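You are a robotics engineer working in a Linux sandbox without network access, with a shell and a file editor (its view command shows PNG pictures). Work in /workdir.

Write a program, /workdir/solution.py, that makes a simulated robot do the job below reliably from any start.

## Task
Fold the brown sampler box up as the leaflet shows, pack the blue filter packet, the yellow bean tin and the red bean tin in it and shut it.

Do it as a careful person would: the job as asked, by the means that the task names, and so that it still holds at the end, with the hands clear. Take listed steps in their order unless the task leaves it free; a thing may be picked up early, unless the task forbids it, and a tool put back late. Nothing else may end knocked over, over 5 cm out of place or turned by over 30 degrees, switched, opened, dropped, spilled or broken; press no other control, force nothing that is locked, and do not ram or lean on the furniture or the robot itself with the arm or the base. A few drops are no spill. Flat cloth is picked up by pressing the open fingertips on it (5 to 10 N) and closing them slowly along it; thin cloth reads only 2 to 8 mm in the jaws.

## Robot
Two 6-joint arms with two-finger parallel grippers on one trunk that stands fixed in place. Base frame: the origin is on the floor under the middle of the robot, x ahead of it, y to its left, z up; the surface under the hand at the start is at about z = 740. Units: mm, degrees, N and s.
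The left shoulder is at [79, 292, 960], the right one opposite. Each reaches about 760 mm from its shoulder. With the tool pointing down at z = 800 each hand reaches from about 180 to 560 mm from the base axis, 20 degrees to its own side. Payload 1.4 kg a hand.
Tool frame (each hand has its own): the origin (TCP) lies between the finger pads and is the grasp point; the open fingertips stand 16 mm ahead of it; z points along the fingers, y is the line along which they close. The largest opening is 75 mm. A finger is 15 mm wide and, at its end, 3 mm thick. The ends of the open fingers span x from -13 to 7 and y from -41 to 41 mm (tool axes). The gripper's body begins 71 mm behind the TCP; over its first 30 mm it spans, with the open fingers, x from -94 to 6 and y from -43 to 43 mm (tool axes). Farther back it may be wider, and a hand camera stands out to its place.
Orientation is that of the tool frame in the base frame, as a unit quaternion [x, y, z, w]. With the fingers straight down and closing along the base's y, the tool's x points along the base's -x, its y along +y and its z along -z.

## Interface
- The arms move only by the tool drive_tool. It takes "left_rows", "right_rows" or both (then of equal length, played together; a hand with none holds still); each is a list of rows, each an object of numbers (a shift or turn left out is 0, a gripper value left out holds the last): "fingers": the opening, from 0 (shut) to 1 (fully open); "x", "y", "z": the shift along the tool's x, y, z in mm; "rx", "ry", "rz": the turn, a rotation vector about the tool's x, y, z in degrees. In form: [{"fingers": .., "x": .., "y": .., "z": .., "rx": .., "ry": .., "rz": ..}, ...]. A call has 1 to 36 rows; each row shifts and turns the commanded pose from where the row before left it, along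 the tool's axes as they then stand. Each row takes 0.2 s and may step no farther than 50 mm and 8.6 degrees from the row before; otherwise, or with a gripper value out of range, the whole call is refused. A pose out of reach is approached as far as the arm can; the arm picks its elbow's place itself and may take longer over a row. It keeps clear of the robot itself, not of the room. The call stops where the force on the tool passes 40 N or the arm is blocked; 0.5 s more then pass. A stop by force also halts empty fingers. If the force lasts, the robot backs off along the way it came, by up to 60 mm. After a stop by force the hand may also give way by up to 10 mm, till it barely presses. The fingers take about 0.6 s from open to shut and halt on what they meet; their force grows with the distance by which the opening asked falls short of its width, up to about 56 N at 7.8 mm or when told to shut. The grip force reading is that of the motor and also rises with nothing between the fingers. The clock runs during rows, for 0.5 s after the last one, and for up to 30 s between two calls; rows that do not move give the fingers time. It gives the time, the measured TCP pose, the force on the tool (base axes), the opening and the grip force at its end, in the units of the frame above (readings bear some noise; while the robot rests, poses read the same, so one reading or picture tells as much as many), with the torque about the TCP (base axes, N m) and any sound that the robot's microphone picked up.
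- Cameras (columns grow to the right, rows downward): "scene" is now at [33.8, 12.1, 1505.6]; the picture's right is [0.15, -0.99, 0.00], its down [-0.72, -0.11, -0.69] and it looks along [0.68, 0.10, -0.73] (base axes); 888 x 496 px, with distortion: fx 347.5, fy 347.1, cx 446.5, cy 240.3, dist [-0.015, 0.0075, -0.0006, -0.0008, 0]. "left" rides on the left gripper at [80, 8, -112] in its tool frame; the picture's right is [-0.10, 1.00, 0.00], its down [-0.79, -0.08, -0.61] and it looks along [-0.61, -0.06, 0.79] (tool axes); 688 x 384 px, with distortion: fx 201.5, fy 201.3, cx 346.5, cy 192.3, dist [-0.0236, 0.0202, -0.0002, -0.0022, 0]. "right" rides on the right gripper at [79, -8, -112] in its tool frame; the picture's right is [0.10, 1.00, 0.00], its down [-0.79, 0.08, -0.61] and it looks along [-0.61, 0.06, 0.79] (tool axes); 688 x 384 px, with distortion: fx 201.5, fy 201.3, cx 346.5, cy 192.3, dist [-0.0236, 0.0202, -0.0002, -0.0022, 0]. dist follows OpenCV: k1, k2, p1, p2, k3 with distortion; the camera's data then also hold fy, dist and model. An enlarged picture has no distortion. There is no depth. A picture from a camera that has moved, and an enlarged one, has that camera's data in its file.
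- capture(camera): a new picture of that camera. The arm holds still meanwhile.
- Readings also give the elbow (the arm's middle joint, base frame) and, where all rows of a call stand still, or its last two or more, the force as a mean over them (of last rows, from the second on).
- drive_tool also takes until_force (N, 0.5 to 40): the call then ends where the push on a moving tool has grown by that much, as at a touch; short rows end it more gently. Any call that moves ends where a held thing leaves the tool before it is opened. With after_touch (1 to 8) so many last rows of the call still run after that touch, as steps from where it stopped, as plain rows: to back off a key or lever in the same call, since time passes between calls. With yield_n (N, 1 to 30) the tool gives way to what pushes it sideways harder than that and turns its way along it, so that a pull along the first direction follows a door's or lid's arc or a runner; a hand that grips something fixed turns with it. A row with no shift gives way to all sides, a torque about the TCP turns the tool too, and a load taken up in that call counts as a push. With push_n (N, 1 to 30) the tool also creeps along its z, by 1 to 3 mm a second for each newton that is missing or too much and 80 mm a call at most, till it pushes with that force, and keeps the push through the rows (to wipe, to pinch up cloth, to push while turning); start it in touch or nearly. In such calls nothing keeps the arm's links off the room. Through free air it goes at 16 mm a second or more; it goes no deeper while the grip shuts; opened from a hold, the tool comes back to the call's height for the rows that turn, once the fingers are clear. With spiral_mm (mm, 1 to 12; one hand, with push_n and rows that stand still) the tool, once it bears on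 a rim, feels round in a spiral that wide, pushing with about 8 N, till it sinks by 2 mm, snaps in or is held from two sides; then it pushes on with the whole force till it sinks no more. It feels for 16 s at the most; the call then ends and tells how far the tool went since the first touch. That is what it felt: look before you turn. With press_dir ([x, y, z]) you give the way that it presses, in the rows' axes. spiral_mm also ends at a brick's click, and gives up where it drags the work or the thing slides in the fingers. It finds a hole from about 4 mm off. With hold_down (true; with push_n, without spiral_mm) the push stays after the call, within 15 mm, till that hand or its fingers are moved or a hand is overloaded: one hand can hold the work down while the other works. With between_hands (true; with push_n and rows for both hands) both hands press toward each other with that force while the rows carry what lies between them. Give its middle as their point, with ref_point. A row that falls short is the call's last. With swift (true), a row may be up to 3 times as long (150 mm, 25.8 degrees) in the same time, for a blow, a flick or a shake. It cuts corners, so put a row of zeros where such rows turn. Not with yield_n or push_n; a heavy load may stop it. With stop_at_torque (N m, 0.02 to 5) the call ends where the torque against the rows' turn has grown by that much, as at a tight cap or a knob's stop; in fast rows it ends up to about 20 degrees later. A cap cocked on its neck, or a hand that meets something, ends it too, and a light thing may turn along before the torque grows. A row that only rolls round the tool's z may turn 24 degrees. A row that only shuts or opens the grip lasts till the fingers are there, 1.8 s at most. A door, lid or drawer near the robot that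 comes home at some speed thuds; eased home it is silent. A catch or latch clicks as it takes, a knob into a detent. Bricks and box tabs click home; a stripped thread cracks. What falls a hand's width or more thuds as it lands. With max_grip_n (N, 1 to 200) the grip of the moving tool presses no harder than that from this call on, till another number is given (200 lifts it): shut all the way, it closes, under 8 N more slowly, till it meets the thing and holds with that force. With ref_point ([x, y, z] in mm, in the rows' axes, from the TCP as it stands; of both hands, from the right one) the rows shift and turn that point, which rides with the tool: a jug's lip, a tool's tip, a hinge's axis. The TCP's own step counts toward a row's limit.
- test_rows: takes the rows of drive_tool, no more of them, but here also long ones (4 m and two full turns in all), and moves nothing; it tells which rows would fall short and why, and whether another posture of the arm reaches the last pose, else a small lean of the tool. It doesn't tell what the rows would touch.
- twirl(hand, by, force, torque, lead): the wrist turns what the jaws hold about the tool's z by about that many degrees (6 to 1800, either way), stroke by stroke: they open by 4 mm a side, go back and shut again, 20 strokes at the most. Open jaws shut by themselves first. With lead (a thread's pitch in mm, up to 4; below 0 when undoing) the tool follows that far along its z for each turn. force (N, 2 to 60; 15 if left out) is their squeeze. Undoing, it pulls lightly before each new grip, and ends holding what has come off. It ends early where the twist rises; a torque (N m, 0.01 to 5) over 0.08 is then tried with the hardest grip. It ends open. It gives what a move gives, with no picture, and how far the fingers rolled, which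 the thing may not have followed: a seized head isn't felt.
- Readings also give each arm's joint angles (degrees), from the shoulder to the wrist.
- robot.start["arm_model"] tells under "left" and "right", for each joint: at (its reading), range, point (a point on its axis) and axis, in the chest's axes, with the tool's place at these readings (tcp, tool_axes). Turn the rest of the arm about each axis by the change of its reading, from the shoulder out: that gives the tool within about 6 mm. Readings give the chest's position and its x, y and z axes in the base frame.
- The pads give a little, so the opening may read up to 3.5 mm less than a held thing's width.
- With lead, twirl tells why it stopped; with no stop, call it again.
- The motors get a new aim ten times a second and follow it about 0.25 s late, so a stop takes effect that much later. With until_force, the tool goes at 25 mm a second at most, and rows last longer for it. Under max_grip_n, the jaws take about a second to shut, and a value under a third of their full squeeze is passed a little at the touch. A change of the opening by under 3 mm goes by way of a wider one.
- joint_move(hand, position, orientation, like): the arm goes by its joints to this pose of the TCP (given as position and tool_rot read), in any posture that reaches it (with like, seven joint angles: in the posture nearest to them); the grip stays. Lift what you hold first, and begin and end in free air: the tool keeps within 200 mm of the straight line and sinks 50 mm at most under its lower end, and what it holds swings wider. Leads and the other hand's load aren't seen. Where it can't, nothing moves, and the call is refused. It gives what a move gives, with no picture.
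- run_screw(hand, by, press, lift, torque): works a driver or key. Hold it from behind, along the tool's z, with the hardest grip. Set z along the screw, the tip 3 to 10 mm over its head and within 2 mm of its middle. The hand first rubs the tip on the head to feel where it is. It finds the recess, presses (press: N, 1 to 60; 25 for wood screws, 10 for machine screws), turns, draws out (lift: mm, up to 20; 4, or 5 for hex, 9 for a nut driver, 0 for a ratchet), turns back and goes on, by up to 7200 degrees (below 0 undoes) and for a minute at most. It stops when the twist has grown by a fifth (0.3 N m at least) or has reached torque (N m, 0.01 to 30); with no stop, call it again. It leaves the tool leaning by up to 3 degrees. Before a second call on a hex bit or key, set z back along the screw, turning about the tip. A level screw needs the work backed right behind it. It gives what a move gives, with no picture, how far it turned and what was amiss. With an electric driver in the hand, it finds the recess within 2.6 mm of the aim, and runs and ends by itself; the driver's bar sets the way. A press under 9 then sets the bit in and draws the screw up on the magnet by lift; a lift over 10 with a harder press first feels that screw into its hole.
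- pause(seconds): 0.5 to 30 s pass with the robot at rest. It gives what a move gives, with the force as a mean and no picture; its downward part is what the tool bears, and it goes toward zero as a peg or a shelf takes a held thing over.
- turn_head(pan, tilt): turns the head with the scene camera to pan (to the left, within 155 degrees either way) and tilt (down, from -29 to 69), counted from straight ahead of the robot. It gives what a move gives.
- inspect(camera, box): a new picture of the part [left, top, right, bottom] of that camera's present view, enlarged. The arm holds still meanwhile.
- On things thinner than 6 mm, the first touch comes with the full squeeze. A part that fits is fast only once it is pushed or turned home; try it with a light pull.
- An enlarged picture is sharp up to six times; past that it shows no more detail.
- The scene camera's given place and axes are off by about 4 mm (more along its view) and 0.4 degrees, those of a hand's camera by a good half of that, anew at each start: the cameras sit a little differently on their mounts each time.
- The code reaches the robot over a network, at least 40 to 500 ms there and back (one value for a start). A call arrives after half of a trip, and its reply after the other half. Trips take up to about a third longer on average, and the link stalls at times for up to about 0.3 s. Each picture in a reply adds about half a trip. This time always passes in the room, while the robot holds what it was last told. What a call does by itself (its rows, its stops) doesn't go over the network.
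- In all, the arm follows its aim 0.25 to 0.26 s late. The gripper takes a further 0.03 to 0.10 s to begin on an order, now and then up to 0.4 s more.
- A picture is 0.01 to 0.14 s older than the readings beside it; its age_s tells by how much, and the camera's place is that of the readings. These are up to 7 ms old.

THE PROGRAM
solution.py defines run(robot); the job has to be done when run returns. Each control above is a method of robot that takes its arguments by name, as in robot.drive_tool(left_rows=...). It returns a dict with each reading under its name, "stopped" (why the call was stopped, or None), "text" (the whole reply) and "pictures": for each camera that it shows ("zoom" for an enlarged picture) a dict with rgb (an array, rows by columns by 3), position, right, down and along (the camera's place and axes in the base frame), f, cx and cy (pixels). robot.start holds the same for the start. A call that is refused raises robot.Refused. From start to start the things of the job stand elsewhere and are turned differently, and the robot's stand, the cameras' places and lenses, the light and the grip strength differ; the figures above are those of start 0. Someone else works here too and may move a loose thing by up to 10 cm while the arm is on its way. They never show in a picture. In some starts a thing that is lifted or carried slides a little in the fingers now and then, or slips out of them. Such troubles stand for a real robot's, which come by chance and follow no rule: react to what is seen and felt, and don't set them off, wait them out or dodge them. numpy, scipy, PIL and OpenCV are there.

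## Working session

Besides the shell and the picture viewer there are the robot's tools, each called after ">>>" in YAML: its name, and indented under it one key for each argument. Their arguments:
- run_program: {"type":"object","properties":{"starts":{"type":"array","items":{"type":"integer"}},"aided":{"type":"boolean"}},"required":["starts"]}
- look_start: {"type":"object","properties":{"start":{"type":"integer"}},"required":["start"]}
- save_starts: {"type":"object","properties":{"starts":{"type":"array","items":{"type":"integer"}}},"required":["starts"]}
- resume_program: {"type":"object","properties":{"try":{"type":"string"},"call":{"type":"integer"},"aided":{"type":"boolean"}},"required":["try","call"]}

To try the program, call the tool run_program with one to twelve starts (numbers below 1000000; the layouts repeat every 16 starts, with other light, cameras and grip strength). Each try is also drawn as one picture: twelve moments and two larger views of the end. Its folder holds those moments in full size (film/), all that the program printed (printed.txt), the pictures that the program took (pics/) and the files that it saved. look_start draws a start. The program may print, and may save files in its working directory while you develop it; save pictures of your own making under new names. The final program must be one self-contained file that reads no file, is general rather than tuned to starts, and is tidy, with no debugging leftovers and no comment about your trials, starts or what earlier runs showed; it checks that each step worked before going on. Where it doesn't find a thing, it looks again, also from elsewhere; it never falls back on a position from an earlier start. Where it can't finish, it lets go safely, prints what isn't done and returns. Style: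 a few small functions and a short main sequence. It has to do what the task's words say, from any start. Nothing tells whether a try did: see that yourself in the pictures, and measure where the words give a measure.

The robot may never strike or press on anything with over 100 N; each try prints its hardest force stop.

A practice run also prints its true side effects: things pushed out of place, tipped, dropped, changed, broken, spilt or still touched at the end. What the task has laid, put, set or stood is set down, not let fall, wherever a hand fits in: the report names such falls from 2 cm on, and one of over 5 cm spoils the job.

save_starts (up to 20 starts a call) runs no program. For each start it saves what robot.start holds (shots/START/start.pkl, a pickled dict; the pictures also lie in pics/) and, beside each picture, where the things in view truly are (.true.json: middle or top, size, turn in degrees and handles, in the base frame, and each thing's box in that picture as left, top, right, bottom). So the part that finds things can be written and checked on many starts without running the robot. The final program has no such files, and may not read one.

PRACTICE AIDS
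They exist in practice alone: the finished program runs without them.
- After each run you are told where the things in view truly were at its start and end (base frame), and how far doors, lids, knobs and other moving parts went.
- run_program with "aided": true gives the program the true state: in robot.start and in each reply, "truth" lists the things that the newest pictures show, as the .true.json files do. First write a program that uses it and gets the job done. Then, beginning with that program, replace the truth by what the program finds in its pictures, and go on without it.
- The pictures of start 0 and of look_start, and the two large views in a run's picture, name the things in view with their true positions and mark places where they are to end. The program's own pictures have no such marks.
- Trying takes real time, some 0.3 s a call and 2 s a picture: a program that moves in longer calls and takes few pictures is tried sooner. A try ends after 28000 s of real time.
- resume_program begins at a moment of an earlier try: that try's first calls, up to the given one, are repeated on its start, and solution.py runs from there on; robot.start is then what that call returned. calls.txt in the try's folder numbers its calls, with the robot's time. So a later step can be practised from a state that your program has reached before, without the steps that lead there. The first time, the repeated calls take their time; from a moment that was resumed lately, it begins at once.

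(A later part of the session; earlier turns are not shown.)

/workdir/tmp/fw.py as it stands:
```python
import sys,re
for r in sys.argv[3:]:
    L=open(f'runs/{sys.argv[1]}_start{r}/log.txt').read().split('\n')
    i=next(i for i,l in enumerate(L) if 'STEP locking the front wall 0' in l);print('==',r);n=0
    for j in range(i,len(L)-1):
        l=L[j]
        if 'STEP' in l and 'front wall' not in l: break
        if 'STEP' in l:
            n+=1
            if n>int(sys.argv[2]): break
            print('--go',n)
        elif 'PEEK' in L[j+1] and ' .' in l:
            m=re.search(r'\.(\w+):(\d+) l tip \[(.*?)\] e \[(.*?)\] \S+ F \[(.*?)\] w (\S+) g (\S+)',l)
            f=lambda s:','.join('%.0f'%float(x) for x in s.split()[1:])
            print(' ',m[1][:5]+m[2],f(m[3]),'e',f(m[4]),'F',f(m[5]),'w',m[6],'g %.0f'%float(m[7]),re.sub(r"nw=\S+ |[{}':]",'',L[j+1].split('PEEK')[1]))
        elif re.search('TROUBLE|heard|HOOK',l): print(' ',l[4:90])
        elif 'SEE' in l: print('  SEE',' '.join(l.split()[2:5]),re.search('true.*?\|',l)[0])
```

```bash
cd /workdir && sed -n 1,72p src/c_steps.py && sed -n 268,483p src/c_steps.py
```

```text
# ---------------------------------------------------------------- holding and carrying the box

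DOWN = (0, 0, -1)
Flap = namedtuple("Flap", "x y heading length")  # a place on a crease, the way and the length of the panel beyond it
FLAPS = {"near wall": Flap(-86.5, -55, 180, 53), "far wall": Flap(86.5, -60, 0, 53),
         "near wing": Flap(-82, -265, 180, 44.7), "far wing": Flap(82, -268, 0, 44.7),
         "lid flap": Flap(-20, -316.5, -90, 44.1), "inner wall": Flap(-45, 148, 90, 56.2)}


def crease(box, flap):
    """A frame on a crease: x along the flat panel, away from the crease, and z up."""
    return box @ pose_of(rz(flap.heading), [flap.x, flap.y, 0])


def along(distance, angle):
    """The point (x, z) of a panel at this distance from its crease when it is bent up by the angle."""
    return np.array([distance * cos(angle), distance * sin(angle) + CARD / 2])


def astride(frame, facing, point, roll=0, offset=0, depth=0, lean=0):
    """A tool pose that closes across a crease, its camera to the side `facing` and rolled about the crease.

    The middle of the fingertips lies `offset` inside of the point (x, z) and `depth` beyond it.
    """
    out, z = np.array([cos(roll), 0, sin(roll)]), np.array([sin(roll), 0, -cos(roll)])
    return frame @ tool([point[0], 0, point[1]] - offset * out + depth * z, z, [0, facing, 0], lean)


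def hover(bot, scene, hand, pose, height):
    """Go to above a pose, and make sure that the box has not been moved meanwhile."""
    bot.let_go(hand)
    bot.travel(hand, pose, height)
    if scene.locate() > 12:
        raise Trouble("the box has moved")


def press_on(bot, scene, hand, pose, press, corner=TIP):
    """Keep the box still by pressing the shut fingertips on it; gives how much higher than thought they met it."""
    behind = shifted(raised(pose, 6), -85 * pose[:3, 2])
    bot.let_go(hand)
    bot.travel(hand, shifted(behind, [-20, 50 * SIDE[hand], 0]), pose[2, 3] - TABLE + 80)
    bot.go(**{hand: [0, behind, raised(pose, 6)]}, grip=FULL_GRIP)
    offset = bot.land(hand, pose)
    bot.go(**{hand: aim(raised(pose, offset), (0, 0, -press), corner)})
    bot.arms[hand].holding = "press"
    return offset


def hold(bot, scene, hand, spot, tilt):
    """Press on a spot of the flat card, leaning away from the other hand."""
    side, corner = SIDE[hand], (7, 0, 16)
    if bot.arms[hand].holding != spot:
        press_on(bot, scene, hand, scene.box @ tool(spot, [0, -side * sin(tilt), -cos(tilt)], [0, side, 0], at=corner),
                 20, corner)
        bot.arms[hand].holding = spot


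def hold_front(bot, scene):
    """Keep the box still by clamping its finished front wall in the left hand."""
    def pose():
        return astride(crease(scene.box, Flap(35, 91.5, 90, 53)), 1, (-3.5, 20), lean=-15)

    if bot.arms["left"].holding == "clamp":
        return
    hover(bot, scene, "left", pose(), 90)
    bot.go(left=[35, raised(pose(), 50), pose(), 0], grip=FULL_GRIP)
    if not 5 < bot.width("left") < 13:
        raise Trouble("the front wall is not in the fingers")
    bot.go(left=aim(pose(), (0, 0, -19)))
    bot.arms["left"].holding = "clamp"


# ---------------------------------------------------------------- ears and front wall

# The hand, the signs of the ear's corner, whether its camera is toward the ear's tip, the least and the most
# that it turns with the ear, its lean, and the last waypoints of its swing.
Ear = namedtuple("Ear", "hand sx sy facing least most lean end")
EARS = {"far front ear": Ear("left", 1, 1, 1, -10, 145, -12, ((135, 8.5, 27, 1.4, 49), (155, None, 28, 1.4, 49))),
        "near front ear": Ear("left", -1, 1, -1, 28, 105, 0, ((132, 16, 25, 2.5, 51), (152, None, 25, 3, 52))),
        "near back ear": Ear("right", -1, -1, -1, 10, 105, -15, ((132, 16, 25, 2.5, 51), (152, None, 25, 3, 52))),
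        "far back ear": Ear("right", 1, -1, 1, -10, 120, 0, ((132, 17, 28, 2, 55), (147, None, 32, 2.3, 62)))}


def at_ear(scene, ear, angle, width=None, z=25, force=0, radius=50):
    """A waypoint with the fingers astride an ear that is bent inward by the angle."""
    def way(angle):
        return np.array([-ear.sx * sin(angle), ear.sy * cos(angle), 0])

    pose = tool([ear.sx * 86.5, ear.sy * 88.2, z] + radius * way(angle), DOWN,
                ear.facing * way(np.clip(angle - 5, ear.least, ear.most)), ear.lean)
    return aim(scene.box @ pose, scene.box[:3, :3] @ way(angle + 90) * force, width=width)


def turn_ear(bot, scene, name, insets):
    """Swing an ear far inward between the open fingers. Drawing a front ear down rights its side wall."""
    ear, start = EARS[name], scene.bend(name)
    hand, wall, splayed = ear.hand, "far wall" if ear.sx > 0 else "near wall", start < ear.least - 50
    at = partial(at_ear, scene, ear._replace(facing=1, least=-10, most=20, lean=0) if splayed else ear)
    if hand == "left":
        hold(bot, scene, "right", (0, -118 if ear.sx > 0 else -50, 3), 38)
    else:
        hold_front(bot, scene)
    hover(bot, scene, hand, at(start).pose, 95)
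    scene.expect({wall: scene.angles[wall], name: 10 if splayed else 88})
    bot.go(**{hand: [38, at(start, None, 75), at(start)]}, step=20, grip=FULL_GRIP)
    if splayed:
        bot.go(**{hand: [at(-10), at(15), at(40, 24), at(60), at(35, 38), at(20), at(20, None, 95)]}, step=20)
        return scene.look()
    swing = [at(angle, width, force=1.5)
             for angle, width in ((15, None), (35, None), (55, 20), (75, 12), (95, 12), (115, None)) if angle > start]
    inset = next(insets)
    bot.go(**{hand: swing + [at(*station, radius - inset) for *station, radius in ear.end]}, step=12)
    bot.call("pause", seconds=12)
    bot.go(**{hand: [at(130, None, 28, 0, 51), at(110, None, 32, 0, 48), at(93, None, 36, 0, 45)]}, step=20)
    if "front" in name:
        bot.go(**{hand: 0}, grip=8)
        bot.go(**{hand: at(93, None, 18, 0, 45)}, step=6)
    bot.go(**{hand: [20, 20, at(93, None, 95)]}, grip=FULL_GRIP)
    scene.look()


FRONT = Flap(0, 91.5, 90, 53)


def jaws(frame, point, tilt, width, finger, force=(0, 0)):
    """A waypoint of the left hand at the front wall, with its outer (1) or inner (-1) fingertip at the point."""
    return aim(astride(frame, 1, point, -tilt, finger * width / 2, lean=-15), frame[:3, :3] @ [force[0], 0, force[1]],
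               width=width)


def over_front(scene, offset, tilt):
    """The front wall's crease, corrected for a hand with this tilt by the height at which it felt the table."""
    return raised(crease(scene.box, FRONT), 0.35 * offset - 2.6 * min(1, tilt / 35))


def under_front(frame, radius, angle, width):
    """A waypoint with the back of the upper fingertip against the outer face of the rising front."""
    return aim(astride(frame, 1, along(radius, angle), -50, -width / 2 - 3, lean=-15), width=width)


def on_inner_wall(scene, offset, *stations):
    """A way for the inner fingertip on the inner wall, while the outer one backs the upright front wall.

    Each station gives the bends of wall top and inner wall, the fingertip's distance from the crease between
    them, the hand's tilt, the outer finger's gap, and the force outward and upward.
    """
    def toward(angle):
        return np.array([-sin(angle), cos(angle)])

    way = []
    for top, inner, distance, tilt, gap, *force in np.vstack([np.linspace(a, b, 4)[1:]
                                                              for a, b in zip(stations, stations[1:])]):
        point = [gap, 54.4] + 7 * toward(top) + distance * toward(top + inner) + CARD / 2 * toward(top + inner - 90)
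        width = max(19, (gap + CARD / 2 - point[0]) / cos(tilt))
        way.append(jaws(over_front(scene, offset, tilt), point, tilt, 3.4 * round(width / 3.4), -1, force))
    return way


def raise_front(bot, scene, offset):
    """Get under the loosened inner wall and raise the front wall with it."""
    under, angle = partial(under_front, raised(crease(scene.box, FRONT), offset)), scene.bend("inner wall")
    radius = 53.5 + 53.4 * cos(angle) - (53.4 * sin(angle) - 8) / 1.5
    bot.go(left=[under(120, 3.3, 0), under(radius + 2, 4, 0), under(radius + 1, 12, 0), under(radius, 22, 0),
                 under(radius, 34, 0)], step=8)
    if bot.miss("left") > 10:
        raise Trouble("the fingers did not get under the inner wall")
    bot.go(left=[under(radius, 48, 0), *(under(radius, a, 20.4) for a in (62, 76, 88)),
                 under(radius - 1, 72, 20.4), under(radius - 4, 58, 20.4)], step=12)


def start_top(bot, scene, offset):
    """Push the front wall upright by the root of the inner wall, and start the wall top over."""
    bot.go(left=[under_front(over_front(scene, offset, 50), 69, angle, 20.4) for angle in (52, 66, 80, 94)], step=12)
    bot.go(left=on_inner_wall(scene, offset, (8, 20, 8, 48, 0.5, -2.2, -2), (30, 26, 8, 48, 0.5, -8, -7.5),
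                              (55, 28, 8, 48, 1, -5, -12)), step=4)


def bend_top(bot, scene, offset):
    """Bend the wall top over the ears, then walk the inner fingertip down the inner wall."""
    level = (90, 32, 8, 48, 1, 0, -12)
    bot.go(left=on_inner_wall(scene, offset, (55, 28, 8, 48, 1, -5, -12), level), step=4)
    if bot.miss("left") > 4.5:  # the fingertip sticks on the crease
        return catch_inner_wall(bot, scene, offset, 60, 20)
    bot.go(left=on_inner_wall(scene, offset, level, (92, 30, 18, 26, 2, -4, -5), (92, 40, 30, 12, 2, -3, -2.5),
                              (92, 46, 43, 0, 2, 0, -1.3)), step=5)


def raise_front_again(bot, scene, offset):
    """Push a front wall that has sprung back upright again, by its outer face."""
    frame, start = over_front(scene, offset, 40), min(scene.angles["front wall"], 60) - 14
    way = [jaws(frame, along(52, angle), 40, 26, 1, (-2 * (angle > start), 0)) for angle in np.linspace(start, 86, 5)]
    bot.go(left=[raised(way[0].pose, 20), *way, jaws(frame, (3, 55), 40, 26, 1, (-2, 0))], step=8)
    if bot.miss("left") > 10:
        raise Trouble("the front wall does not rise")


def catch_inner_wall(bot, scene, offset, top, inner):
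    """Set the inner fingertip on the inner wall afresh, and walk it down; the two creases stand at these angles."""
    first = (top, inner, 11, 44, 1.5, -1, 0)
    bot.go(left=on_inner_wall(scene, offset, first, first, (78, max(inner + 10, 45), 25, 20, 2, -3, -3),
                              (85, max(inner + 5, 55), 43, 0, 2, 0, -1.3)), step=5)


def level_top(bot, scene, offset):
    """Press the wall top level under the inner finger's pad, in case the inner wall's crease took all the bend."""
    bot.go(left=on_inner_wall(scene, offset, (35, 85, 7, 56, 1, -2, 0), (40, 84, 7, 56, 1, -3, -4),
                              (60, 64, 7, 56, 1, -5, -16), (92, 32, 7, 56, 1, -2, -22)), step=4)
    bot.call("pause", seconds=4)


# Strokes down the inner wall: the fingertips' height, the opening, the push, the hand's tilt and the grip.
# The tilted hand grips the inner wall by its foot alone, so that a steep wall top has room to come level.
PLAIN_STROKE = ((14, 7.5, 6, 0, 6), (11, None, 16, 0, 12), (24, 13, 0, 0, 12))
TILTED_STROKE = ((19, 14, 0, -8, 12), (18, 0, 0, -8, 12), (11, None, 19, -8, 12), (24, 16, 0, 0, 12))
HARD_STROKE = ((19, 14, 0, -8, 19), (18, 0, 0, -8, 19), (12, None, 25, -8, 19), (24, 16, 0, 0, 12))


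def latch_front(bot, scene, offset):
    """Squeeze the inner wall against the ears, and stroke it down in a light grip till its tabs click home."""
    def astride_wall(z, width, push=0, tilt=0, gap=0):
        slack = -36 * sin(tilt)
        return jaws(over_front(scene, offset, 0), (1.4 + gap + slack, z), tilt, max(width or 0, 9.8 + slack), 1,
                    (-tilt * push / 25, -push))._replace(width=width)

    bot.go(left=[astride_wall(z, width, gap=1.1) for z, width in ((19, 35), (17, 31), (15, 27), (15, 23))]
           + [astride_wall(z, width, gap=0.6) for z, width in ((16, 19), (17, 15), (17, 11))])
    if bot.miss("left") > 14:
        raise Trouble("the inner wall does not go down")
    for stroke in (PLAIN_STROKE, TILTED_STROKE, HARD_STROKE, PLAIN_STROKE):
        bot.go(left=[astride_wall(17, 0), 0, 0], grip=FULL_GRIP)
        if bot.width("left") < 5:
            raise Trouble("the front wall is not in the fingers")
        for *station, grip in stroke:
            if bot.clicks < 2:
                bot.go(left=astride_wall(*station), grip=grip)
        if bot.clicks > 1:
            break
    bot.go(left=[28, 28, astride_wall(22, None), 45, jaws(crease(scene.box, FRONT), (22, 95), 0, 45, 1)],
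           step=15, grip=FULL_GRIP)


def roll_front(bot, scene):
    """Fold the front wall up and roll it over, starting from whatever state it is in."""
    def beyond():
        return jaws(crease(scene.box, FRONT), (124, 0), 50, 6, 1).pose

    hold(bot, scene, "right", (0, -50, 3), 38)
    hover(bot, scene, "left", beyond(), 100)
    scene.expect({"front wall": scene.angles["front wall"]})
    bot.go(left=[aim(raised(beyond(), 40), width=0), raised(beyond(), 5)], grip=FULL_GRIP)
    offset, bot.clicks = bot.land("left", beyond()), 0
    if scene.angles["front wall"] < 20:
        raise_front(bot, scene, offset)
    else:
        bot.go(left=raised(beyond(), 25))
    (start_top if scene.bend("inner wall") < 60 else raise_front_again)(bot, scene, offset)
    if scene.bend("inner wall") < 90:
        bend_top(bot, scene, offset)
    else:
        level_top(bot, scene, offset)
        catch_inner_wall(bot, scene, offset, 50, min(scene.bend("inner wall") - 50, 70))
    latch_front(bot, scene, offset)
    scene.expect({"front wall": 90})
    scene.look()


def press_front(bot, scene):
    """Press on the top of a front wall that stands but has not clicked."""
    scene.expect({"front wall": 90})
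    press_on(bot, scene, "left", astride(crease(scene.box, FRONT), 1, (-6, 56), lean=-15), 22)
    bot.let_go("left")
    scene.look()


def lock_front(bot, scene):
    """Roll the front wall over till its tabs sit in the floor."""
    if not front_stands(scene):
        roll_front(bot, scene)
    if front_stands(scene) and bot.clicks < 2:
        press_front(bot, scene)


def front_stands(scene):
    return scene.angles["front wall"] > 84 and scene.bend("inner wall") > 168


# ---------------------------------------------------------------- back wall and lid
```

```bash
cd /workdir && sed -n 748,823p src/c_steps.py && sed -n 1,109p src/b_model.py
```

```text
# ---------------------------------------------------------------- the job

def repeat(bot, scene, what, done, action, *arguments, tries=4):
    """Do an action until the pictures show that it has worked."""
    for _ in range(tries):
        if done():
            return
        try:
            action(bot, scene, *arguments)
        except Trouble:
            bot.back_off()
            scene.look_again()
    if not done():
        raise GiveUp(what)


def fold(bot, scene, name, least, action, *arguments):
    """Work on a panel till it stands at the least angle; each further go asks a little less."""
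    aims = iter(least - 1.5 * np.arange(7))
    repeat(bot, scene, f"folding the {name}", lambda: scene.bend(name) > next(aims), action, name, *arguments, tries=6)


def fold_ear(bot, scene, name, least):
    """Turn an ear in. It may slip off the fingers, so further goes take it at other distances from its crease."""
    fold(bot, scene, name, least, turn_ear, iter((0, 3, 7, -3, 10, 0)))


def make_room(bot, scene):
    for name in sorted(GOODS, key=lambda name: norm(scene.goods[name][:2] - bot.arms["left"].base[:2])):
        repeat(bot, scene, f"setting the {name} aside", lambda: is_aside(bot, scene, name), set_aside, name, tries=6)
    repeat(bot, scene, "placing the blank", lambda: stands_at(scene, scene.home), bring_home)


def fold_tray(bot, scene):
    fold(bot, scene, "near wall", 87, fold_wall, (60, 55, 3), 157, 17)
    fold(bot, scene, "far wall", 87, fold_wall, (-40, 55, 3), 154, 16)
    loosen(bot, scene, "inner wall", FLAPS["inner wall"], 19)
    fold_ear(bot, scene, "far front ear", 82)
    fold_ear(bot, scene, "near front ear", 82)
    repeat(bot, scene, "locking the front wall", lambda: front_stands(scene), lock_front)
    fold_ear(bot, scene, "near back ear", 85)
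    fold_ear(bot, scene, "far back ear", 85)


def fold_lid(bot, scene):
    repeat(bot, scene, "moving the tray", lambda: stands_at(scene, scene.second_home), move_over)
    fold(bot, scene, "near wing", 87, fold_flap, 1, (64, -160, 3), 172, 1.5)
    fold(bot, scene, "far wing", 87, fold_flap, -1, (-50, -162, 3), 170, 1.5)
    fold(bot, scene, "lid flap", 73, fold_flap, -1, (0, -165, 3), 161, 0)
    repeat(bot, scene, "lifting the lid", lambda: lid_bend(scene) > 10, lift_lid)
    repeat(bot, scene, "raising the back wall", lambda: lid_bend(scene) > 32, raise_back, tries=3)


def pack_and_shut(bot, scene):
    for name in GOODS:
        repeat(bot, scene, f"packing the {name}", lambda: is_packed(scene, name), pack, name, tries=6)
    scene.look()
    scene.find_goods()
    for name in GOODS:
        repeat(bot, scene, f"packing the {name}", lambda: scene.in_box(scene.goods[name]), pack, name)
    repeat(bot, scene, "shutting the lid", lambda: lid_shut(scene), shut_lid)


def run(robot):
    bot = Bot(robot)
    try:
        scene = Scene(bot)
        make_room(bot, scene)
        fold_tray(bot, scene)
        fold_lid(bot, scene)
        pack_and_shut(bot, scene)
    except (GiveUp, Trouble) as failure:
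        print(f"Not done: {failure}, and all that comes after it")
    bot.back_off()
# ---------------------------------------------------------------- the shapes of the things

CARD = 2.8
LABEL = np.array([[(20 * cos(angle), 20 * sin(angle), 20) for angle in range(0, 360, 15)]])  # on a tin
PACKET = np.array([[(26, 36, z), (-26, 36, z), (-26, -36, z), (26, -36, z)] for z in range(0, 19, 3)])  # in slices
Panel = namedtuple("Panel", "parent crease outline")


def cut_panels():
    """Each panel's parent, a frame on the crease between them, and its outline, all on the flat blank."""
    def panel(parent, x, y, heading, outline):
        return Panel(parent, pose_of(rz(heading), [x, y, CARD / 2]), np.array(outline, float))

    def across(parent, y, *half):
        return panel(parent, 0, y, 90 * np.sign(y), [*half, *[(-a, b) for a, b in half[::-1]]])

    panels = {"floor": across(None, 0, (86.5, 91.5), (86.5, -91.5)),
              "front wall": across("floor", 91.5, (87.6, 144.5), (87.6, 91.5)),
              "wall top": across("front wall", 144.5, (83.5, 151.5), (83.5, 144.5)),
              "inner wall": across("wall top", 151.5, (81, 201.8), (83.5, 151.5)),
              "back wall": across("floor", -91.5, (86.5, -91.5), (86.5, -144.6)),
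              "lid": across("back wall", -144.6, (82.7, -144.6), (82.7, -316.5)),
              "lid flap": across("lid", -316.5, (77, -316.5), (65.5, -360.6))}
    wall = np.array([(86.5, 88.2), (139.4, 88.2), (139.4, -88.2), (86.5, -88.2)])
    ear = np.array([(89.8, 147.3), (128, 147.3), (137.7, 127.5), (137.7, 88.2), (89.8, 88.2)])
    wing = np.array([(82, -150.6), (91, -152.3), (99.7, -158), (108.7, -168), (117.7, -182), (126.7, -199.6),
                     (126.7, -292), (82, -309.3)])
    tab = np.array([(31.5, 204.6), (63, 204.6), (64.7, 201.8), (30, 201.8)])
    for side, s in (("near", -1), ("far", 1)):
        panels[side + " wall"] = panel("floor", 86.5 * s, 0, 90 - 90 * s, wall * [s, 1])
        panels[side + " front ear"] = panel(side + " wall", 0, 88.2, 90, ear * [s, 1])
        panels[side + " back ear"] = panel(side + " wall", 0, -88.2, -90, ear * [s, -1])
        panels[side + " wing"] = panel("lid", 82 * s, 0, 90 - 90 * s, wing * [s, 1])
        panels[side + " tab"] = panel("inner wall", 0, 201.4, 90, tab * [s, 1])
    return panels


PANELS = cut_panels()
FLAT = dict.fromkeys(PANELS, 0.0)
GOODS = ("blue filter packet", "yellow bean tin", "red bean tin")


@lru_cache(1000)
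def bent(name, angle):
    """What bending its crease does to a panel; the bend takes up a little of the card."""
    crease = PANELS[name].crease
    return crease @ pose_of(ry(-angle), ry(-angle) @ [-abs(angle) / 60, 0, 0]) @ inv(crease)


def panel_poses(box, angles):
    """What takes each panel from the flat blank to its place in the folded box."""
    poses = {None: box}
    for name, panel in PANELS.items():
        poses[name] = poses[panel.parent] @ bent(name, angles[name])
    return np.array([poses[name] for name in PANELS])


def cut_rim():
    """Short pieces of the rims of all panels, running anticlockwise round each face.

    Each has its panel's number, that of the panel whose crease it lies on (or 0), its face, and its two ends.
    """
    outlines, pieces = [panel.outline.astype("f4") for panel in PANELS.values()], []
    for number, outline in enumerate(outlines):
        outline = outline[::int(np.sign(cv2.contourArea(outline, True)))]
        for a, b in zip(outline, np.roll(outline, -1, axis=0)):
            points = np.linspace(a, b, round(1.5 * norm(b - a) ** 0.5) + 1)
            outward = (b - a)[::-1] * [1, -1] / norm(b - a)
            for p, q in zip(points, points[1:]):
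                beside = tuple((p + q) / 2 + 1.5 * outward)
                joint = max([max(number, other) for other, polygon in enumerate(outlines)
                             if cv2.pointPolygonTest(polygon, beside, False) > 0], default=0)
                pieces += [(number, joint, 1, [(*p, CARD, 1), (*q, CARD, 1)]),
                           (number, joint, -1, [(*q, 0, 1), (*p, 0, 1)])]
    return np.array(pieces, dtype=[("panel", int), ("joint", int), ("face", int), ("ends", float, (2, 4))])


def placed(poses, rim):
    return rim["ends"] @ poses[:, :3].transpose(0, 2, 1)[rim["panel"]]


RIM = cut_rim()
OUTLINES = np.array([np.c_[np.pad(outline, ((0, 8 - len(outline)), (0, 0)), "edge"), [CARD / 2] * 8]
                     for _, _, outline in PANELS.values()])


def panel_corners(poses):
    return OUTLINES @ poses[:, :3, :3].transpose(0, 2, 1) + poses[:, None, :3, 3]


def hidden(poses, points):
    """Which points lie behind a panel, as seen from the origin."""
    corners, normals = panel_corners(poses), poses[:, :3, 2]
    sides = np.cross(corners, np.roll(corners, -1, axis=1))
    sides *= np.sign((sides.sum(1) * corners[:, 0]).sum(1))[:, None, None]
    depths = (normals * corners[:, 0]).sum(1)[:, None]
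    behind = (normals @ points.T - depths) * np.sign(depths) > 0.3
    return (behind & (sides @ points.T >= 0).all(1)).any(0)


def visible_rim(box, angles):
    """The pieces of rim that show from the origin, and for each the side on which its panel ends, or 0."""
    poses = panel_poses(box, angles)
    rim = RIM[(RIM["joint"] == 0) | (np.array([angles[name] for name in PANELS])[RIM["joint"]] * RIM["face"] < -30)]
    ends, faces = placed(poses, rim), poses[rim["panel"], :3, 2] * rim["face"][:, None]
    points, cuts = ends.mean(1), np.cross(ends[:, 1] - ends[:, 0], faces)
    shown = (points[:, 2] > 30 + norm(points[:, :2], axis=1) / 2.5) & ~hidden(poses, points)
    return rim[shown], (np.sign((cuts * points).sum(1)) - np.sign((faces * points).sum(1)))[shown] / 2
```

```bash
cd /workdir && python3 tmp/fw.py 067 4 5 && python3 tmp/fw.py 067 1 154
```

```text
== 5
--go 1
  HOOK bad plain
  start1 97,56 e 2,-0 F 4,3 w 20.1 g 0  fw=92 F=88 T=7 I=21
  bend_1 71,48 e -3,4 F 4,6 w 47.8 g 1  fw=92 F=90 T=19 I=69
  bend_2 75,26 e -2,3 F 2,3 w 37.2 g 1  fw=92 F=88 T=16 I=120
  latch7 87,18 e -1,3 F -2,2 w 12.0 g 16  fw=92 F=91 T=47 I=128
  latch12 88,18 e 0,3 F -3,2 w 8.2 g 49  fw=92 F=91 T=55 I=124
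  latch17 87,18 e -1,6 F 0,12 w 9.5 g 7  fw=92 F=90 T=57 I=121
  latch17 87,11 e -1,1 F 0,16 w 9.4 g 11  fw=92 F=90 T=59 I=120
  latch17 85,19 e -1,-3 F 1,0 w 13.6 g 3  fw=92 F=90 T=48 I=123
  latch12 88,18 e 0,2 F 1,2 w 8.1 g 54  fw=92 F=91 T=56 I=124
  latch12 88,18 e 0,2 F 1,3 w 8.1 g 53  fw=92 F=91 T=56 I=123
  latch12 88,18 e 0,2 F 1,3 w 8.1 g 53  fw=92 F=91 T=57 I=123
  latch17 86,18 e -2,6 F -1,10 w 9.1 g 7  fw=92 F=90 T=58 I=120
  latch17 87,11 e -1,2 F -1,17 w 9.1 g 11  fw=92 F=90 T=60 I=120
  latch17 86,21 e -0,-2 F 2,0 w 13.5 g 3  fw=92 F=90 T=48 I=124
  latch20 90,93 e -1,-2 F -1,-1 w 45.2 g 0  fw=92 F=52 T=33 I=72
  SEE F=50 T=50 I=56 true F 52 T 33 I 72 |
--go 2
  raise4 85,58 e 0,-1 F 1,-1 w 26.2 g 0  fw=92 F=85 T=33 I=72
  level2 87,34 e 0,-2 F 4,26 w 29.6 g 24  F 82.0, T 26.2, I 104.0
  catch3 77,20 e -1,2 F 4,1 w 34.2 g 1  fw=92 F=87 T=42 I=104
  latch7 88,14 e 0,-1 F 1,-3 w 10.2 g 8  fw=92 F=90 T=53 I=120
  latch12 89,14 e 1,-1 F -1,0 w 8.1 g 48  fw=92 F=91 T=56 I=123
  latch17 88,15 e -0,2 F -1,9 w 9.6 g 7  fw=92 F=90 T=58 I=120
  latch17 87,10 e -1,1 F -1,16 w 9.1 g 11  fw=92 F=90 T=60 I=120
  latch17 88,18 e 1,-5 F -1,-6 w 13.1 g 3  fw=92 F=90 T=48 I=124
  latch12 90,16 e 2,1 F 0,0 w 8.1 g 52  fw=92 F=91 T=56 I=123
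  latch17 89,17 e -2,1 F 3,1 w 14.1 g 3  fw=92 F=90 T=53 I=122
  latch17 90,17 e -1,2 F -2,3 w 12.0 g 10  fw=92 F=90 T=57 I=122
  latch17 93,8 e 2,-0 F -2,20 w 12.5 g 13  fw=92 F=90 T=60 I=120
  latch17 86,19 e 1,-3 F -3,-3 w 16.6 g 2  fw=92 F=90 T=49 I=124
  latch12 88,21 e 0,5 F -3,7 w 8.0 g 51  fw=92 F=91 T=56 I=123
  latch17 88,18 e -2,1 F 2,3 w 14.2 g 1  fw=92 F=90 T=54 I=121
  latch17 90,18 e -0,3 F 2,4 w 11.0 g 18  fw=92 F=91 T=58 I=122
  latch17 94,12 e 3,2 F -1,32 w 12.0 g 22  fw=92 F=90 T=60 I=120
  latch17 86,18 e 1,-4 F 0,-5 w 15.8 g 2  fw=92 F=90 T=49 I=120
  latch12 90,17 e 2,1 F -3,3 w 8.1 g 48  fw=92 F=91 T=56 I=123
  latch17 89,16 e 1,4 F 2,11 w 9.1 g 7  fw=92 F=90 T=59 I=120
  latch17 88,9 e 0,-0 F 1,17 w 9.2 g 11  fw=92 F=90 T=60 I=120
  latch17 89,18 e 2,-5 F 1,-6 w 11.2 g 7  fw=92 F=90 T=49 I=118
  latch20 90,94 e -1,-2 F 0,-1 w 45.3 g 0  fw=92 F=52 T=34 I=72
  SEE F=51 T=45 I=63 true F 52 T 34 I 72 |
--go 3
  raise4 79,66 e -6,7 F 1,2 w 25.8 g 0  fw=92 F=88 T=39 I=58
  level2 77,60 e -10,24 F 8,34 w 25.1 g 0  F 90.6, T 97.4, I 58.0
  catch3 57,27 e -22,9 F -1,8 w 33.1 g 0  fw=91 F=89 T=82 I=82
  latch7 64,21 e -24,5 F -8,1 w 10.9 g 0  fw=91 F=88 T=75 I=87
  TROUBLE the inner wall does not go down
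  SEE F=53 T=50 I=68 true  |
--go 4
  raise4 84,59 e -0,-0 F 2,-1 w 25.9 g 1  fw=91 F=86 T=52 I=68
  level2 87,35 e 1,-1 F 5,22 w 27.8 g 11  F 83.4, T 64.3, I 66.7
  catch3 79,14 e -4,-0 F 1,0 w 26.9 g 0  fw=91 F=88 T=68 I=91
  latch7 84,13 e -4,-2 F 3,-1 w 10.7 g 1  fw=91 F=90 T=70 I=108
  latch12 84,14 e -4,-2 F 0,1 w 8.6 g 38  fw=91 F=90 T=70 I=110
  latch17 83,16 e -5,4 F -4,12 w 8.6 g 38  fw=91 F=90 T=70 I=110
  latch17 84,15 e -4,6 F 0,27 w 8.5 g 38  fw=91 F=90 T=70 I=110
  latch17 83,18 e -4,-4 F 0,-3 w 12.6 g 1  fw=91 F=90 T=69 I=106
  latch12 84,19 e -4,3 F -3,6 w 8.6 g 55  fw=91 F=90 T=69 I=111
  latch17 86,17 e -4,0 F 2,1 w 14.5 g 0  fw=91 F=90 T=69 I=109
  latch17 84,18 e -6,2 F -2,5 w 11.4 g 12  fw=91 F=90 T=70 I=110
    TEXT ['heard: click, click']
  latch17 87,5 e -3,-3 F -4,19 w 11.5 g 13  fw=91 F=90 T=81 I=100
  latch20 92,91 e 1,-4 F -1,-1 w 44.8 g 0  fw=91 F=90 T=79 I=100
  SEE F=90 T=82 I=100 true F 90 T 79 I 100 |
== 154
--go 1
  start2 97,55 e 2,-1 F 4,1 w 19.8 g 0  fw=90 F=88 T=13 I=20
  start3 87,48 e 0,-0 F 5,11 w 24.6 g 2  fw=90 F=91 T=61 I=25
  bend_3 86,39 e -0,-0 F 0,10 w 23.6 g 4  fw=91 F=90 T=97 I=30
  bend_6 75,24 e -0,2 F 5,3 w 37.0 g 2  fw=90 F=90 T=98 I=37
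  latch7 87,20 e -1,4 F -2,5 w 9.0 g 18  fw=90 F=90 T=70 I=110
  latch12 88,16 e 0,0 F 0,2 w 8.4 g 57  fw=88 F=90 T=72 I=108
    TEXT ['heard: click, click']
  latch17 89,14 e 1,1 F 2,7 w 9.2 g 6  fw=89 F=90 T=81 I=99
  latch20 92,93 e 0,-2 F -1,-1 w 45.4 g 0  fw=89 F=90 T=81 I=98
  SEE F=90 T=80 I=99 true F 90 T 81 I 98 |/workdir/tmp/fw.py:17: SyntaxWarning: invalid escape sequence '\|'
  elif 'SEE' in l: print('  SEE',' '.join(l.split()[2:5]),re.search('true.*?\|',l)[0])
/workdir/tmp/fw.py:17: SyntaxWarning: invalid escape sequence '\|'
  elif 'SEE' in l: print('  SEE',' '.join(l.split()[2:5]),re.search('true.*?\|',l)[0])
```

```bash
cd /workdir && sed -n 1,406p src/a_arm.py
```

```text
"""Fold the sampler box as its leaflet shows, pack the three goods in it and shut it.

Lengths are in mm, angles in degrees, forces in N; poses are 4 x 4 matrices. The box's own frame
has its origin under the middle of the floor panel, x away from the robot and y toward the front wall.
"""
import re
from collections import namedtuple
from contextlib import suppress
from functools import lru_cache, partial
from itertools import cycle, islice, product

import cv2
import numpy as np
from numpy.linalg import inv, norm
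from scipy.optimize import least_squares
from scipy.spatial.transform import Rotation

TABLE = 740.0
SIDE = {"left": 1, "right": -1}
OTHER = {"left": "right", "right": "left"}


class Trouble(Exception):
    """A move or a look did not go as planned; the step may be tried again."""


class GiveUp(Exception):
    """A step failed too often."""


# ---------------------------------------------------------------- poses

def sin(angle):
    return np.sin(np.radians(angle))


def cos(angle):
    return np.cos(np.radians(angle))


def rx(a):
    return np.array([[1, 0, 0], [0, cos(a), -sin(a)], [0, sin(a), cos(a)]])


def ry(a):
    return np.array([[cos(a), 0, sin(a)], [0, 1, 0], [-sin(a), 0, cos(a)]])


def rz(a):
    return np.array([[cos(a), -sin(a), 0], [sin(a), cos(a), 0], [0, 0, 1]])


def pose_of(rotation, position):
    pose = np.eye(4)
    pose[:3, :3], pose[:3, 3] = rotation, position
    return pose


def on_table(x, y, yaw=0.0):
    return pose_of(rz(yaw), [x, y, TABLE])


def yaw_of(pose):
    return np.degrees(np.arctan2(pose[1, 0], pose[0, 0]))


def twist(v):
    """The pose given by a shift and a rotation vector."""
    return pose_of(Rotation.from_rotvec(v[3:], degrees=True).as_matrix(), v[:3])


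def untwist(pose):
    return np.r_[pose[:3, 3], Rotation.from_matrix(pose[:3, :3]).as_rotvec(degrees=True)]


def apply(pose, points):
    return np.asarray(points) @ pose[:3, :3].T + pose[:3, 3]


def shifted(pose, by):
    return pose_of(pose[:3, :3], pose[:3, 3] + by)


def raised(pose, by):
    return shifted(pose, [0, 0, by])


def apart(a, b):
    """Distance and angle between two poses."""
    v = untwist(inv(a) @ b)
    return norm(v[:3]), norm(v[3:])


def between(a, b, count):
    """Evenly spaced poses from just after a up to b."""
    v = untwist(inv(a) @ b)
    return [a @ twist(v * (i + 1) / count) for i in range(count)]


# ---------------------------------------------------------------- one arm

TIP = np.array([0, 0, 16.0])
WRIST = np.array([-44, 0, -166.3])
CAMERA = np.array([85, 0, -122.0])
CORNERS = np.array([[x, y, -86.0] for x in (-94, 6) for y in (-43, 43)])  # of the gripper's body
FLANGE = ry(90)
LOW = np.array([-148, -88, 2, -88, 2, -118.0])
HIGH = np.array([173, 118, 175, 88, 178, 118.0])
STIFFNESS = np.array([350, 350, 400, 15, 15, 12.0])  # of the joints, N m per radian
SAG = 0.065  # bend that the motors do not read, degrees per N m

Aim = namedtuple("Aim", "pose wrench width")


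def aim(pose, force=(0, 0, 0), at=TIP, width=None):
    """A waypoint: a pose, the force to be put on the work at a point of the tool, and an opening."""
    return Aim(pose, np.r_[force, np.cross(pose[:3, :3] @ at, force) / 1000], width)


def tool(point, z, x, lean=0, at=TIP):
    """The tool pose with its point `at` on `point`; a negative lean tips it toward its camera."""
    z = np.array(z) / norm(z)
    x = x - z * (z @ x)
    x = x / norm(x)
    rotation = np.column_stack([x, np.cross(z, x), z]) @ ry(lean)
    return pose_of(rotation, point - rotation @ at)


def read_pose(reading, hand):
    return pose_of(Rotation.from_quat(reading[hand + "_tool_rot"]).as_matrix(), reading[hand + "_position"])


class Arm:
    """Kinematics of one soft arm, and what it was last told."""

    def __init__(self, hand, reading):
        self.side = SIDE[hand]
        self.base = np.array([60, 300.0 * self.side, 960])
        self.error = np.zeros(15)  # joint offsets, shift of the base, twist of the camera
        self.sent = read_pose(reading, hand)
        self.goal = aim(self.true_pose(self.sent))
        self.mount = inv(self.sent) @ camera_pose(reading["pictures"][hand])
        self.plate = 165  # front edge of the plate that carries the arms
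        self.holding = None  # "good", "clamp", "press", or the spot of the card that it presses on

    def links(self, q):
        """The tool's pose, and a point on each joint's axis with that axis."""
        turn = rz(-self.side * q[0])
        upper = turn @ ry(q[1])
        fore = upper @ ry(q[2] - 90)
        pitch = fore @ ry(q[3])
        swing = pitch @ rz(self.side * (q[4] - 90))
        roll = swing @ rx(-self.side * q[5])
        points = np.cumsum([self.base, turn @ [20, 0, 0], upper @ [0, 0, 264], fore @ [245, 0, 60],
                            pitch @ [74, 0, 0], np.zeros(3)], axis=0)
        axes = np.array([[0, 0, -self.side], *[turn[:, 1]] * 3, self.side * pitch[:, 2], -self.side * swing[:, 0]])
        return pose_of(roll @ FLANGE, points[5] - roll @ FLANGE @ WRIST), points, axes

    def joints(self, pose):
        """Joint angles for a pose, or None if it is too far."""
        x, y, z = apply(pose, WRIST) - self.base
        heading = np.degrees(np.arctan2(y, x))
        local = rz(-heading) @ pose[:3, :3] @ FLANGE.T
        swing = np.degrees(np.arcsin(np.clip(local[1, 0], -1, 1)))
        pitch = np.degrees(np.arctan2(-local[2, 0], local[0, 0]))
        rest = (ry(pitch) @ rz(swing)).T @ local
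        out, z = np.hypot(x, y) - 20 - 74 * cos(pitch), z + 74 * sin(pitch)
        fore = np.hypot(245, 60)
        bend = (out ** 2 + z ** 2 - 264 ** 2 - fore ** 2) / (2 * 264 * fore)
        if abs(bend) > 1:
            return None
        shoulder = np.degrees(np.arctan2(out, z) - np.arctan2(fore * np.sqrt(1 - bend ** 2), 264 + fore * bend))
        elbow = np.degrees(np.arccos(bend) + np.arctan2(60, 245))
        return np.array([-self.side * heading, shoulder, elbow, (pitch - shoulder - elbow + 270) % 360 - 180,
                         self.side * swing + 90, -self.side * np.degrees(np.arctan2(rest[2, 1], rest[1, 1]))])

    def torques(self, q, wrench=np.zeros(6)):
        """Joint torques from the arm's own weight, and those that a wrench at the tool takes."""
        pose, points, axes = self.links(q)
        centres = np.array([points[1:3].mean(0), points[2:4].mean(0), points[4], points[4] + 30 * pose[:3, 2],
                            apply(pose, [-34, 0, -86])])
        weights = np.outer([1.5, 1.0, 0.45, 0.4, 0.65], [0, 0, -9.81])
        moments = np.cross(centres - points[:, None], weights) / 1000
        own = np.triu(np.einsum("jkc,jc->jk", moments, axes), -1).sum(1)
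        return own, (axes * (np.cross(pose[:3, 3] - points, wrench[:3]) / 1000 + wrench[3:])).sum(1)

    def true_pose(self, read, wrench=np.zeros(6), error=None):
        """Where the tool really is when the motors read this pose and it bears this wrench."""
        error = self.error if error is None else error
        q = self.joints(read)
        if q is None:
            return read
        return shifted(self.links(q + error[:6] + SAG * sum(self.torques(q, wrench)))[0], error[6:9])

    def order(self, pose, wrench=np.zeros(6)):
        """The joint angles to ask for so that the tool really gets to the pose and exerts the wrench."""
        q = self.joints(shifted(pose, -self.error[6:9]))
        if q is None:
            return None
        own, work = self.torques(q, wrench)
        return q - self.error[:6] - SAG * (own - work) + np.degrees(work / STIFFNESS)

    def room(self, pose):
        """How far a pose keeps from the joints' limits and from the robot's plate, in degrees or the like."""
        q = self.order(pose)
        if q is None:
            return -99
        ahead = apply(pose, [WRIST, CAMERA, *CORNERS])[:, 0] - self.plate - [35, 20, 15, 15, 15, 15]
        return min((q - LOW).min(), (HIGH - q).min(), q[2] - 25, ahead.min() / 3)

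    def within_reach(self, pose):
        """The pose, tipped outward about the fingertips as far as the arm needs."""
        tip = apply(pose, TIP)
        axis = np.cross([0, 0, -1], tip - self.base)
        for angle in range(70):
            rotation = twist(np.r_[0, 0, 0, axis / norm(axis) * angle])[:3, :3] @ pose[:3, :3]
            tipped = pose_of(rotation, tip - rotation @ TIP)
            q = self.joints(shifted(tipped, -self.error[6:9]))
            if q is not None and q[2] - self.error[2] > 28 and q[3] - self.error[3] < 86:
                return tipped
        raise Trouble("a pose is out of reach")

    def command(self, pose, wrench=np.zeros(6)):
        """The pose to send for a true pose, and its joint angles."""
        q = np.clip(self.order(self.within_reach(pose), wrench), LOW + 1.5, HIGH - 1.5)
        return self.links(q)[0], q

    def plan(self, way, step, turn):
        """Commanded poses and openings along a way of Aims, plain poses and plain openings."""
        stations = []
        for goal in way if isinstance(way, list) else [way]:
            last = self.goal
            if isinstance(goal, np.ndarray):
                goal = aim(goal)
            elif not isinstance(goal, Aim):
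                goal = last._replace(width=goal)
            far, angle = apart(last.pose, goal.pose)
            push = abs(goal.wrench - last.wrench)[:3].max()
            count = int(max(1, np.ceil(far / step), np.ceil(angle / turn), push / 5))
            for i, pose in enumerate(between(last.pose, goal.pose, count)):
                wrench = last.wrench + (goal.wrench - last.wrench) * (i + 1) / count
                stations.append((self.command(pose, wrench)[0], goal.width if i == 0 else None))
            self.goal = goal
        return stations

    def rows(self, pose, width, count):
        """The rows that lead from the pose last sent to this one."""
        rows = []
        for station in between(self.sent, pose, count):
            rows.append(dict(zip(("x", "y", "z", "rx", "ry", "rz"), untwist(inv(self.sent) @ station).tolist())))
            self.sent = station
        if width is not None:
            rows[0]["fingers"] = float(np.clip(width / 75, 0, 1))
        return rows


# ---------------------------------------------------------------- both arms

FULL_GRIP = 200
REST = {hand: tool([250, 480 * side, TABLE + 250], [0, 0, -1], [-1, 0, 0]) for hand, side in SIDE.items()}


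class Bot:
    """The robot's moves, in true poses."""

    def __init__(self, robot):
        self.robot = robot
        self.reading = robot.start
        self.arms = {hand: Arm(hand, robot.start) for hand in SIDE}
        self.clicks = 0

    def call(self, control, **arguments):
        try:
            reply = getattr(self.robot, control)(**arguments)
        except self.robot.Refused as refusal:
            raise Trouble(f"{control} was refused: {refusal}") from None
        if "left_position" in reply:
            self.reading = reply
        self.clicks += "".join(re.findall(r"heard:.*", reply["text"])).count("click")
        return reply

    def pose(self, hand):
        wrench = np.r_[self.reading[hand + "_ft_force"], self.reading[hand + "_torque"]]
        return self.arms[hand].true_pose(read_pose(self.reading, hand), wrench * (norm(wrench[:3]) > 5))

    def goal(self, hand):
        return self.arms[hand].goal.pose

    def width(self, hand):
        return self.reading[hand + "_grip_width"]

    def miss(self, hand):
        """How far the fingertips are from where they should be."""
        return norm(apply(self.pose(hand), TIP) - apply(self.goal(hand), TIP))

    def go(self, step=30, turn=8, grip=None, **ways):
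        """Play a way for one hand or both. Raises Trouble if a hand is stopped or cannot get there."""
        plans = {hand: self.arms[hand].plan(way, step, turn) for hand, way in ways.items()}
        options = {} if grip is None else {"max_grip_n": float(grip)}
        total, done, hitches = max(map(len, plans.values())), 0, 0
        while done < total:
            rows, ends = self.batch(plans, done, total)
            reply = self.call("drive_tool", **rows, **options)
            why, done = reply["stopped"] or "", ends[-1]
            if not why and "out of reach" not in reply["text"]:
                continue
            for hand in SIDE if why else list(plans):
                plans.setdefault(hand, [(self.arms[hand].sent, None)])
                self.arms[hand].sent = read_pose(reply, hand)
                self.arms[hand].plate += 4 * ("robot's body" in reply["text"])
            row = re.search(r"row (\d+)", why)
            done = min(ends[min(int(row[1]), len(ends)) - 1] if row else done, total - 1)
            hitches += 1 if why else 3
            if hitches > 5 or ("left the tool" not in why and any(hand + " hand" in why for hand in ways)):
                for hand in ways:
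                    self.arms[hand].goal = aim(self.pose(hand))
                raise Trouble(why or "a hand fell short")

    def batch(self, plans, done, total):
        """One call's worth of rows, and for each row the number of stations that it completes."""
        rows, ends = {hand + "_rows": [] for hand in plans}, []
        while done < total and len(ends) < 30:
            stations = {hand: plan[min(done, len(plan) - 1)] for hand, plan in plans.items()}
            count = 1 + int(max(max(np.divide(apart(self.arms[hand].sent, pose), (49, 8.5)))
                                for hand, (pose, _) in stations.items()))
            for hand, (pose, width) in stations.items():
                rows[hand + "_rows"] += self.arms[hand].rows(pose, width, count)
            done += 1
            ends += [done] * count
        return rows, ends

    def lift(self, hand, height):
        """Bring the fingertips up to at least this height over the table."""
        short = TABLE + height - apply(self.goal(hand), TIP)[2]
        if short > 5:
            self.go(**{hand: raised(self.goal(hand), short)})

    def travel(self, hand, pose, height):
        """Go to above the pose, keeping the fingertips this high over the table."""
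        arm = self.arms[hand]
        self.lift(hand, height)
        pose = arm.within_reach(raised(pose, max(0, TABLE + height - apply(pose, TIP)[2])))
        sent, q = arm.command(pose)
        try:
            reply = self.call("joint_move", hand=hand, position=sent[:3, 3].tolist(), like=np.insert(q, 2, 0).tolist(),
                              orientation=Rotation.from_matrix(sent[:3, :3]).as_quat().tolist())
        except Trouble:
            return self.go(**{hand: pose})
        arm.sent, arm.goal = sent, aim(pose)
        if reply["stopped"]:
            arm.sent, arm.goal = read_pose(reply, hand), aim(self.pose(hand))
            raise Trouble(reply["stopped"])

    def land(self, hand, pose):
        """Feel downward for the surface under the pose; gives how much higher than thought it is."""
        for depth in range(3, 14, 2):
            self.go(**{hand: raised(pose, -depth)}, step=4)
            if self.reading[hand + "_ft_force"][2] > 5:
                break
        return self.pose(hand)[2, 3] - pose[2, 3]

    def release(self, hand):
        """Open the fingers round a good that has been set down, and lift them off."""
        opening, self.arms[hand].holding = self.width(hand) + 11, None
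        self.go(**{hand: [opening, opening, raised(self.goal(hand), 79)]}, step=20, grip=FULL_GRIP)

    def let_go(self, hand):
        """End a hold and lift the hand off the work; a good is first lowered onto what is under it."""
        arm, pose = self.arms[hand], self.goal(hand)
        if arm.holding == "good":
            with suppress(Trouble):
                self.go(**{hand: raised(pose, TABLE + 9 - apply(pose, TIP)[2])}, step=6)
            self.release(hand)
        elif arm.holding:
            opening = [35, 35] if arm.holding == "clamp" else []
            behind = raised(pose, 80) if opening else shifted(raised(pose, 6), -85 * pose[:3, 2])
            arm.holding = None
            self.go(**{hand: [pose, *opening, behind, shifted(behind, [-20, 50 * arm.side, 45])]},
                    step=40, grip=FULL_GRIP)

    def park(self, hand):
        self.let_go(hand)
        if apart(self.goal(hand), REST[hand])[0] > 20:
            self.travel(hand, REST[hand], 110)

    def withdraw(self, hand):
        """Free a hand from wherever it was stopped, while the other one keeps the box still."""
        pose, width, other = self.goal(hand), self.width(hand), self.arms[OTHER[hand]]
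        if self.arms[hand].holding or apply(pose, TIP)[2] > TABLE + 230:
            return
        if other.holding:
            self.go(**{OTHER[hand]: other.goal})
        opening = 0 if width < 1.2 else 75 if width < 44 else width + 11
        self.go(**{hand: [pose, opening, opening, shifted(pose, -30 * pose[:3, 2] + [0, 0, 40])]}, grip=FULL_GRIP)

    def back_off(self):
        """Let go of whatever is held and park the hands, the one that steadies the box last."""
        for hand in sorted(("right", "left"), key=lambda hand: bool(self.arms[hand].holding)):
            for _ in range(3):
                try:
                    self.withdraw(hand)
                    self.park(hand)
                    break
                except Trouble:
                    self.arms[hand].holding = None
```

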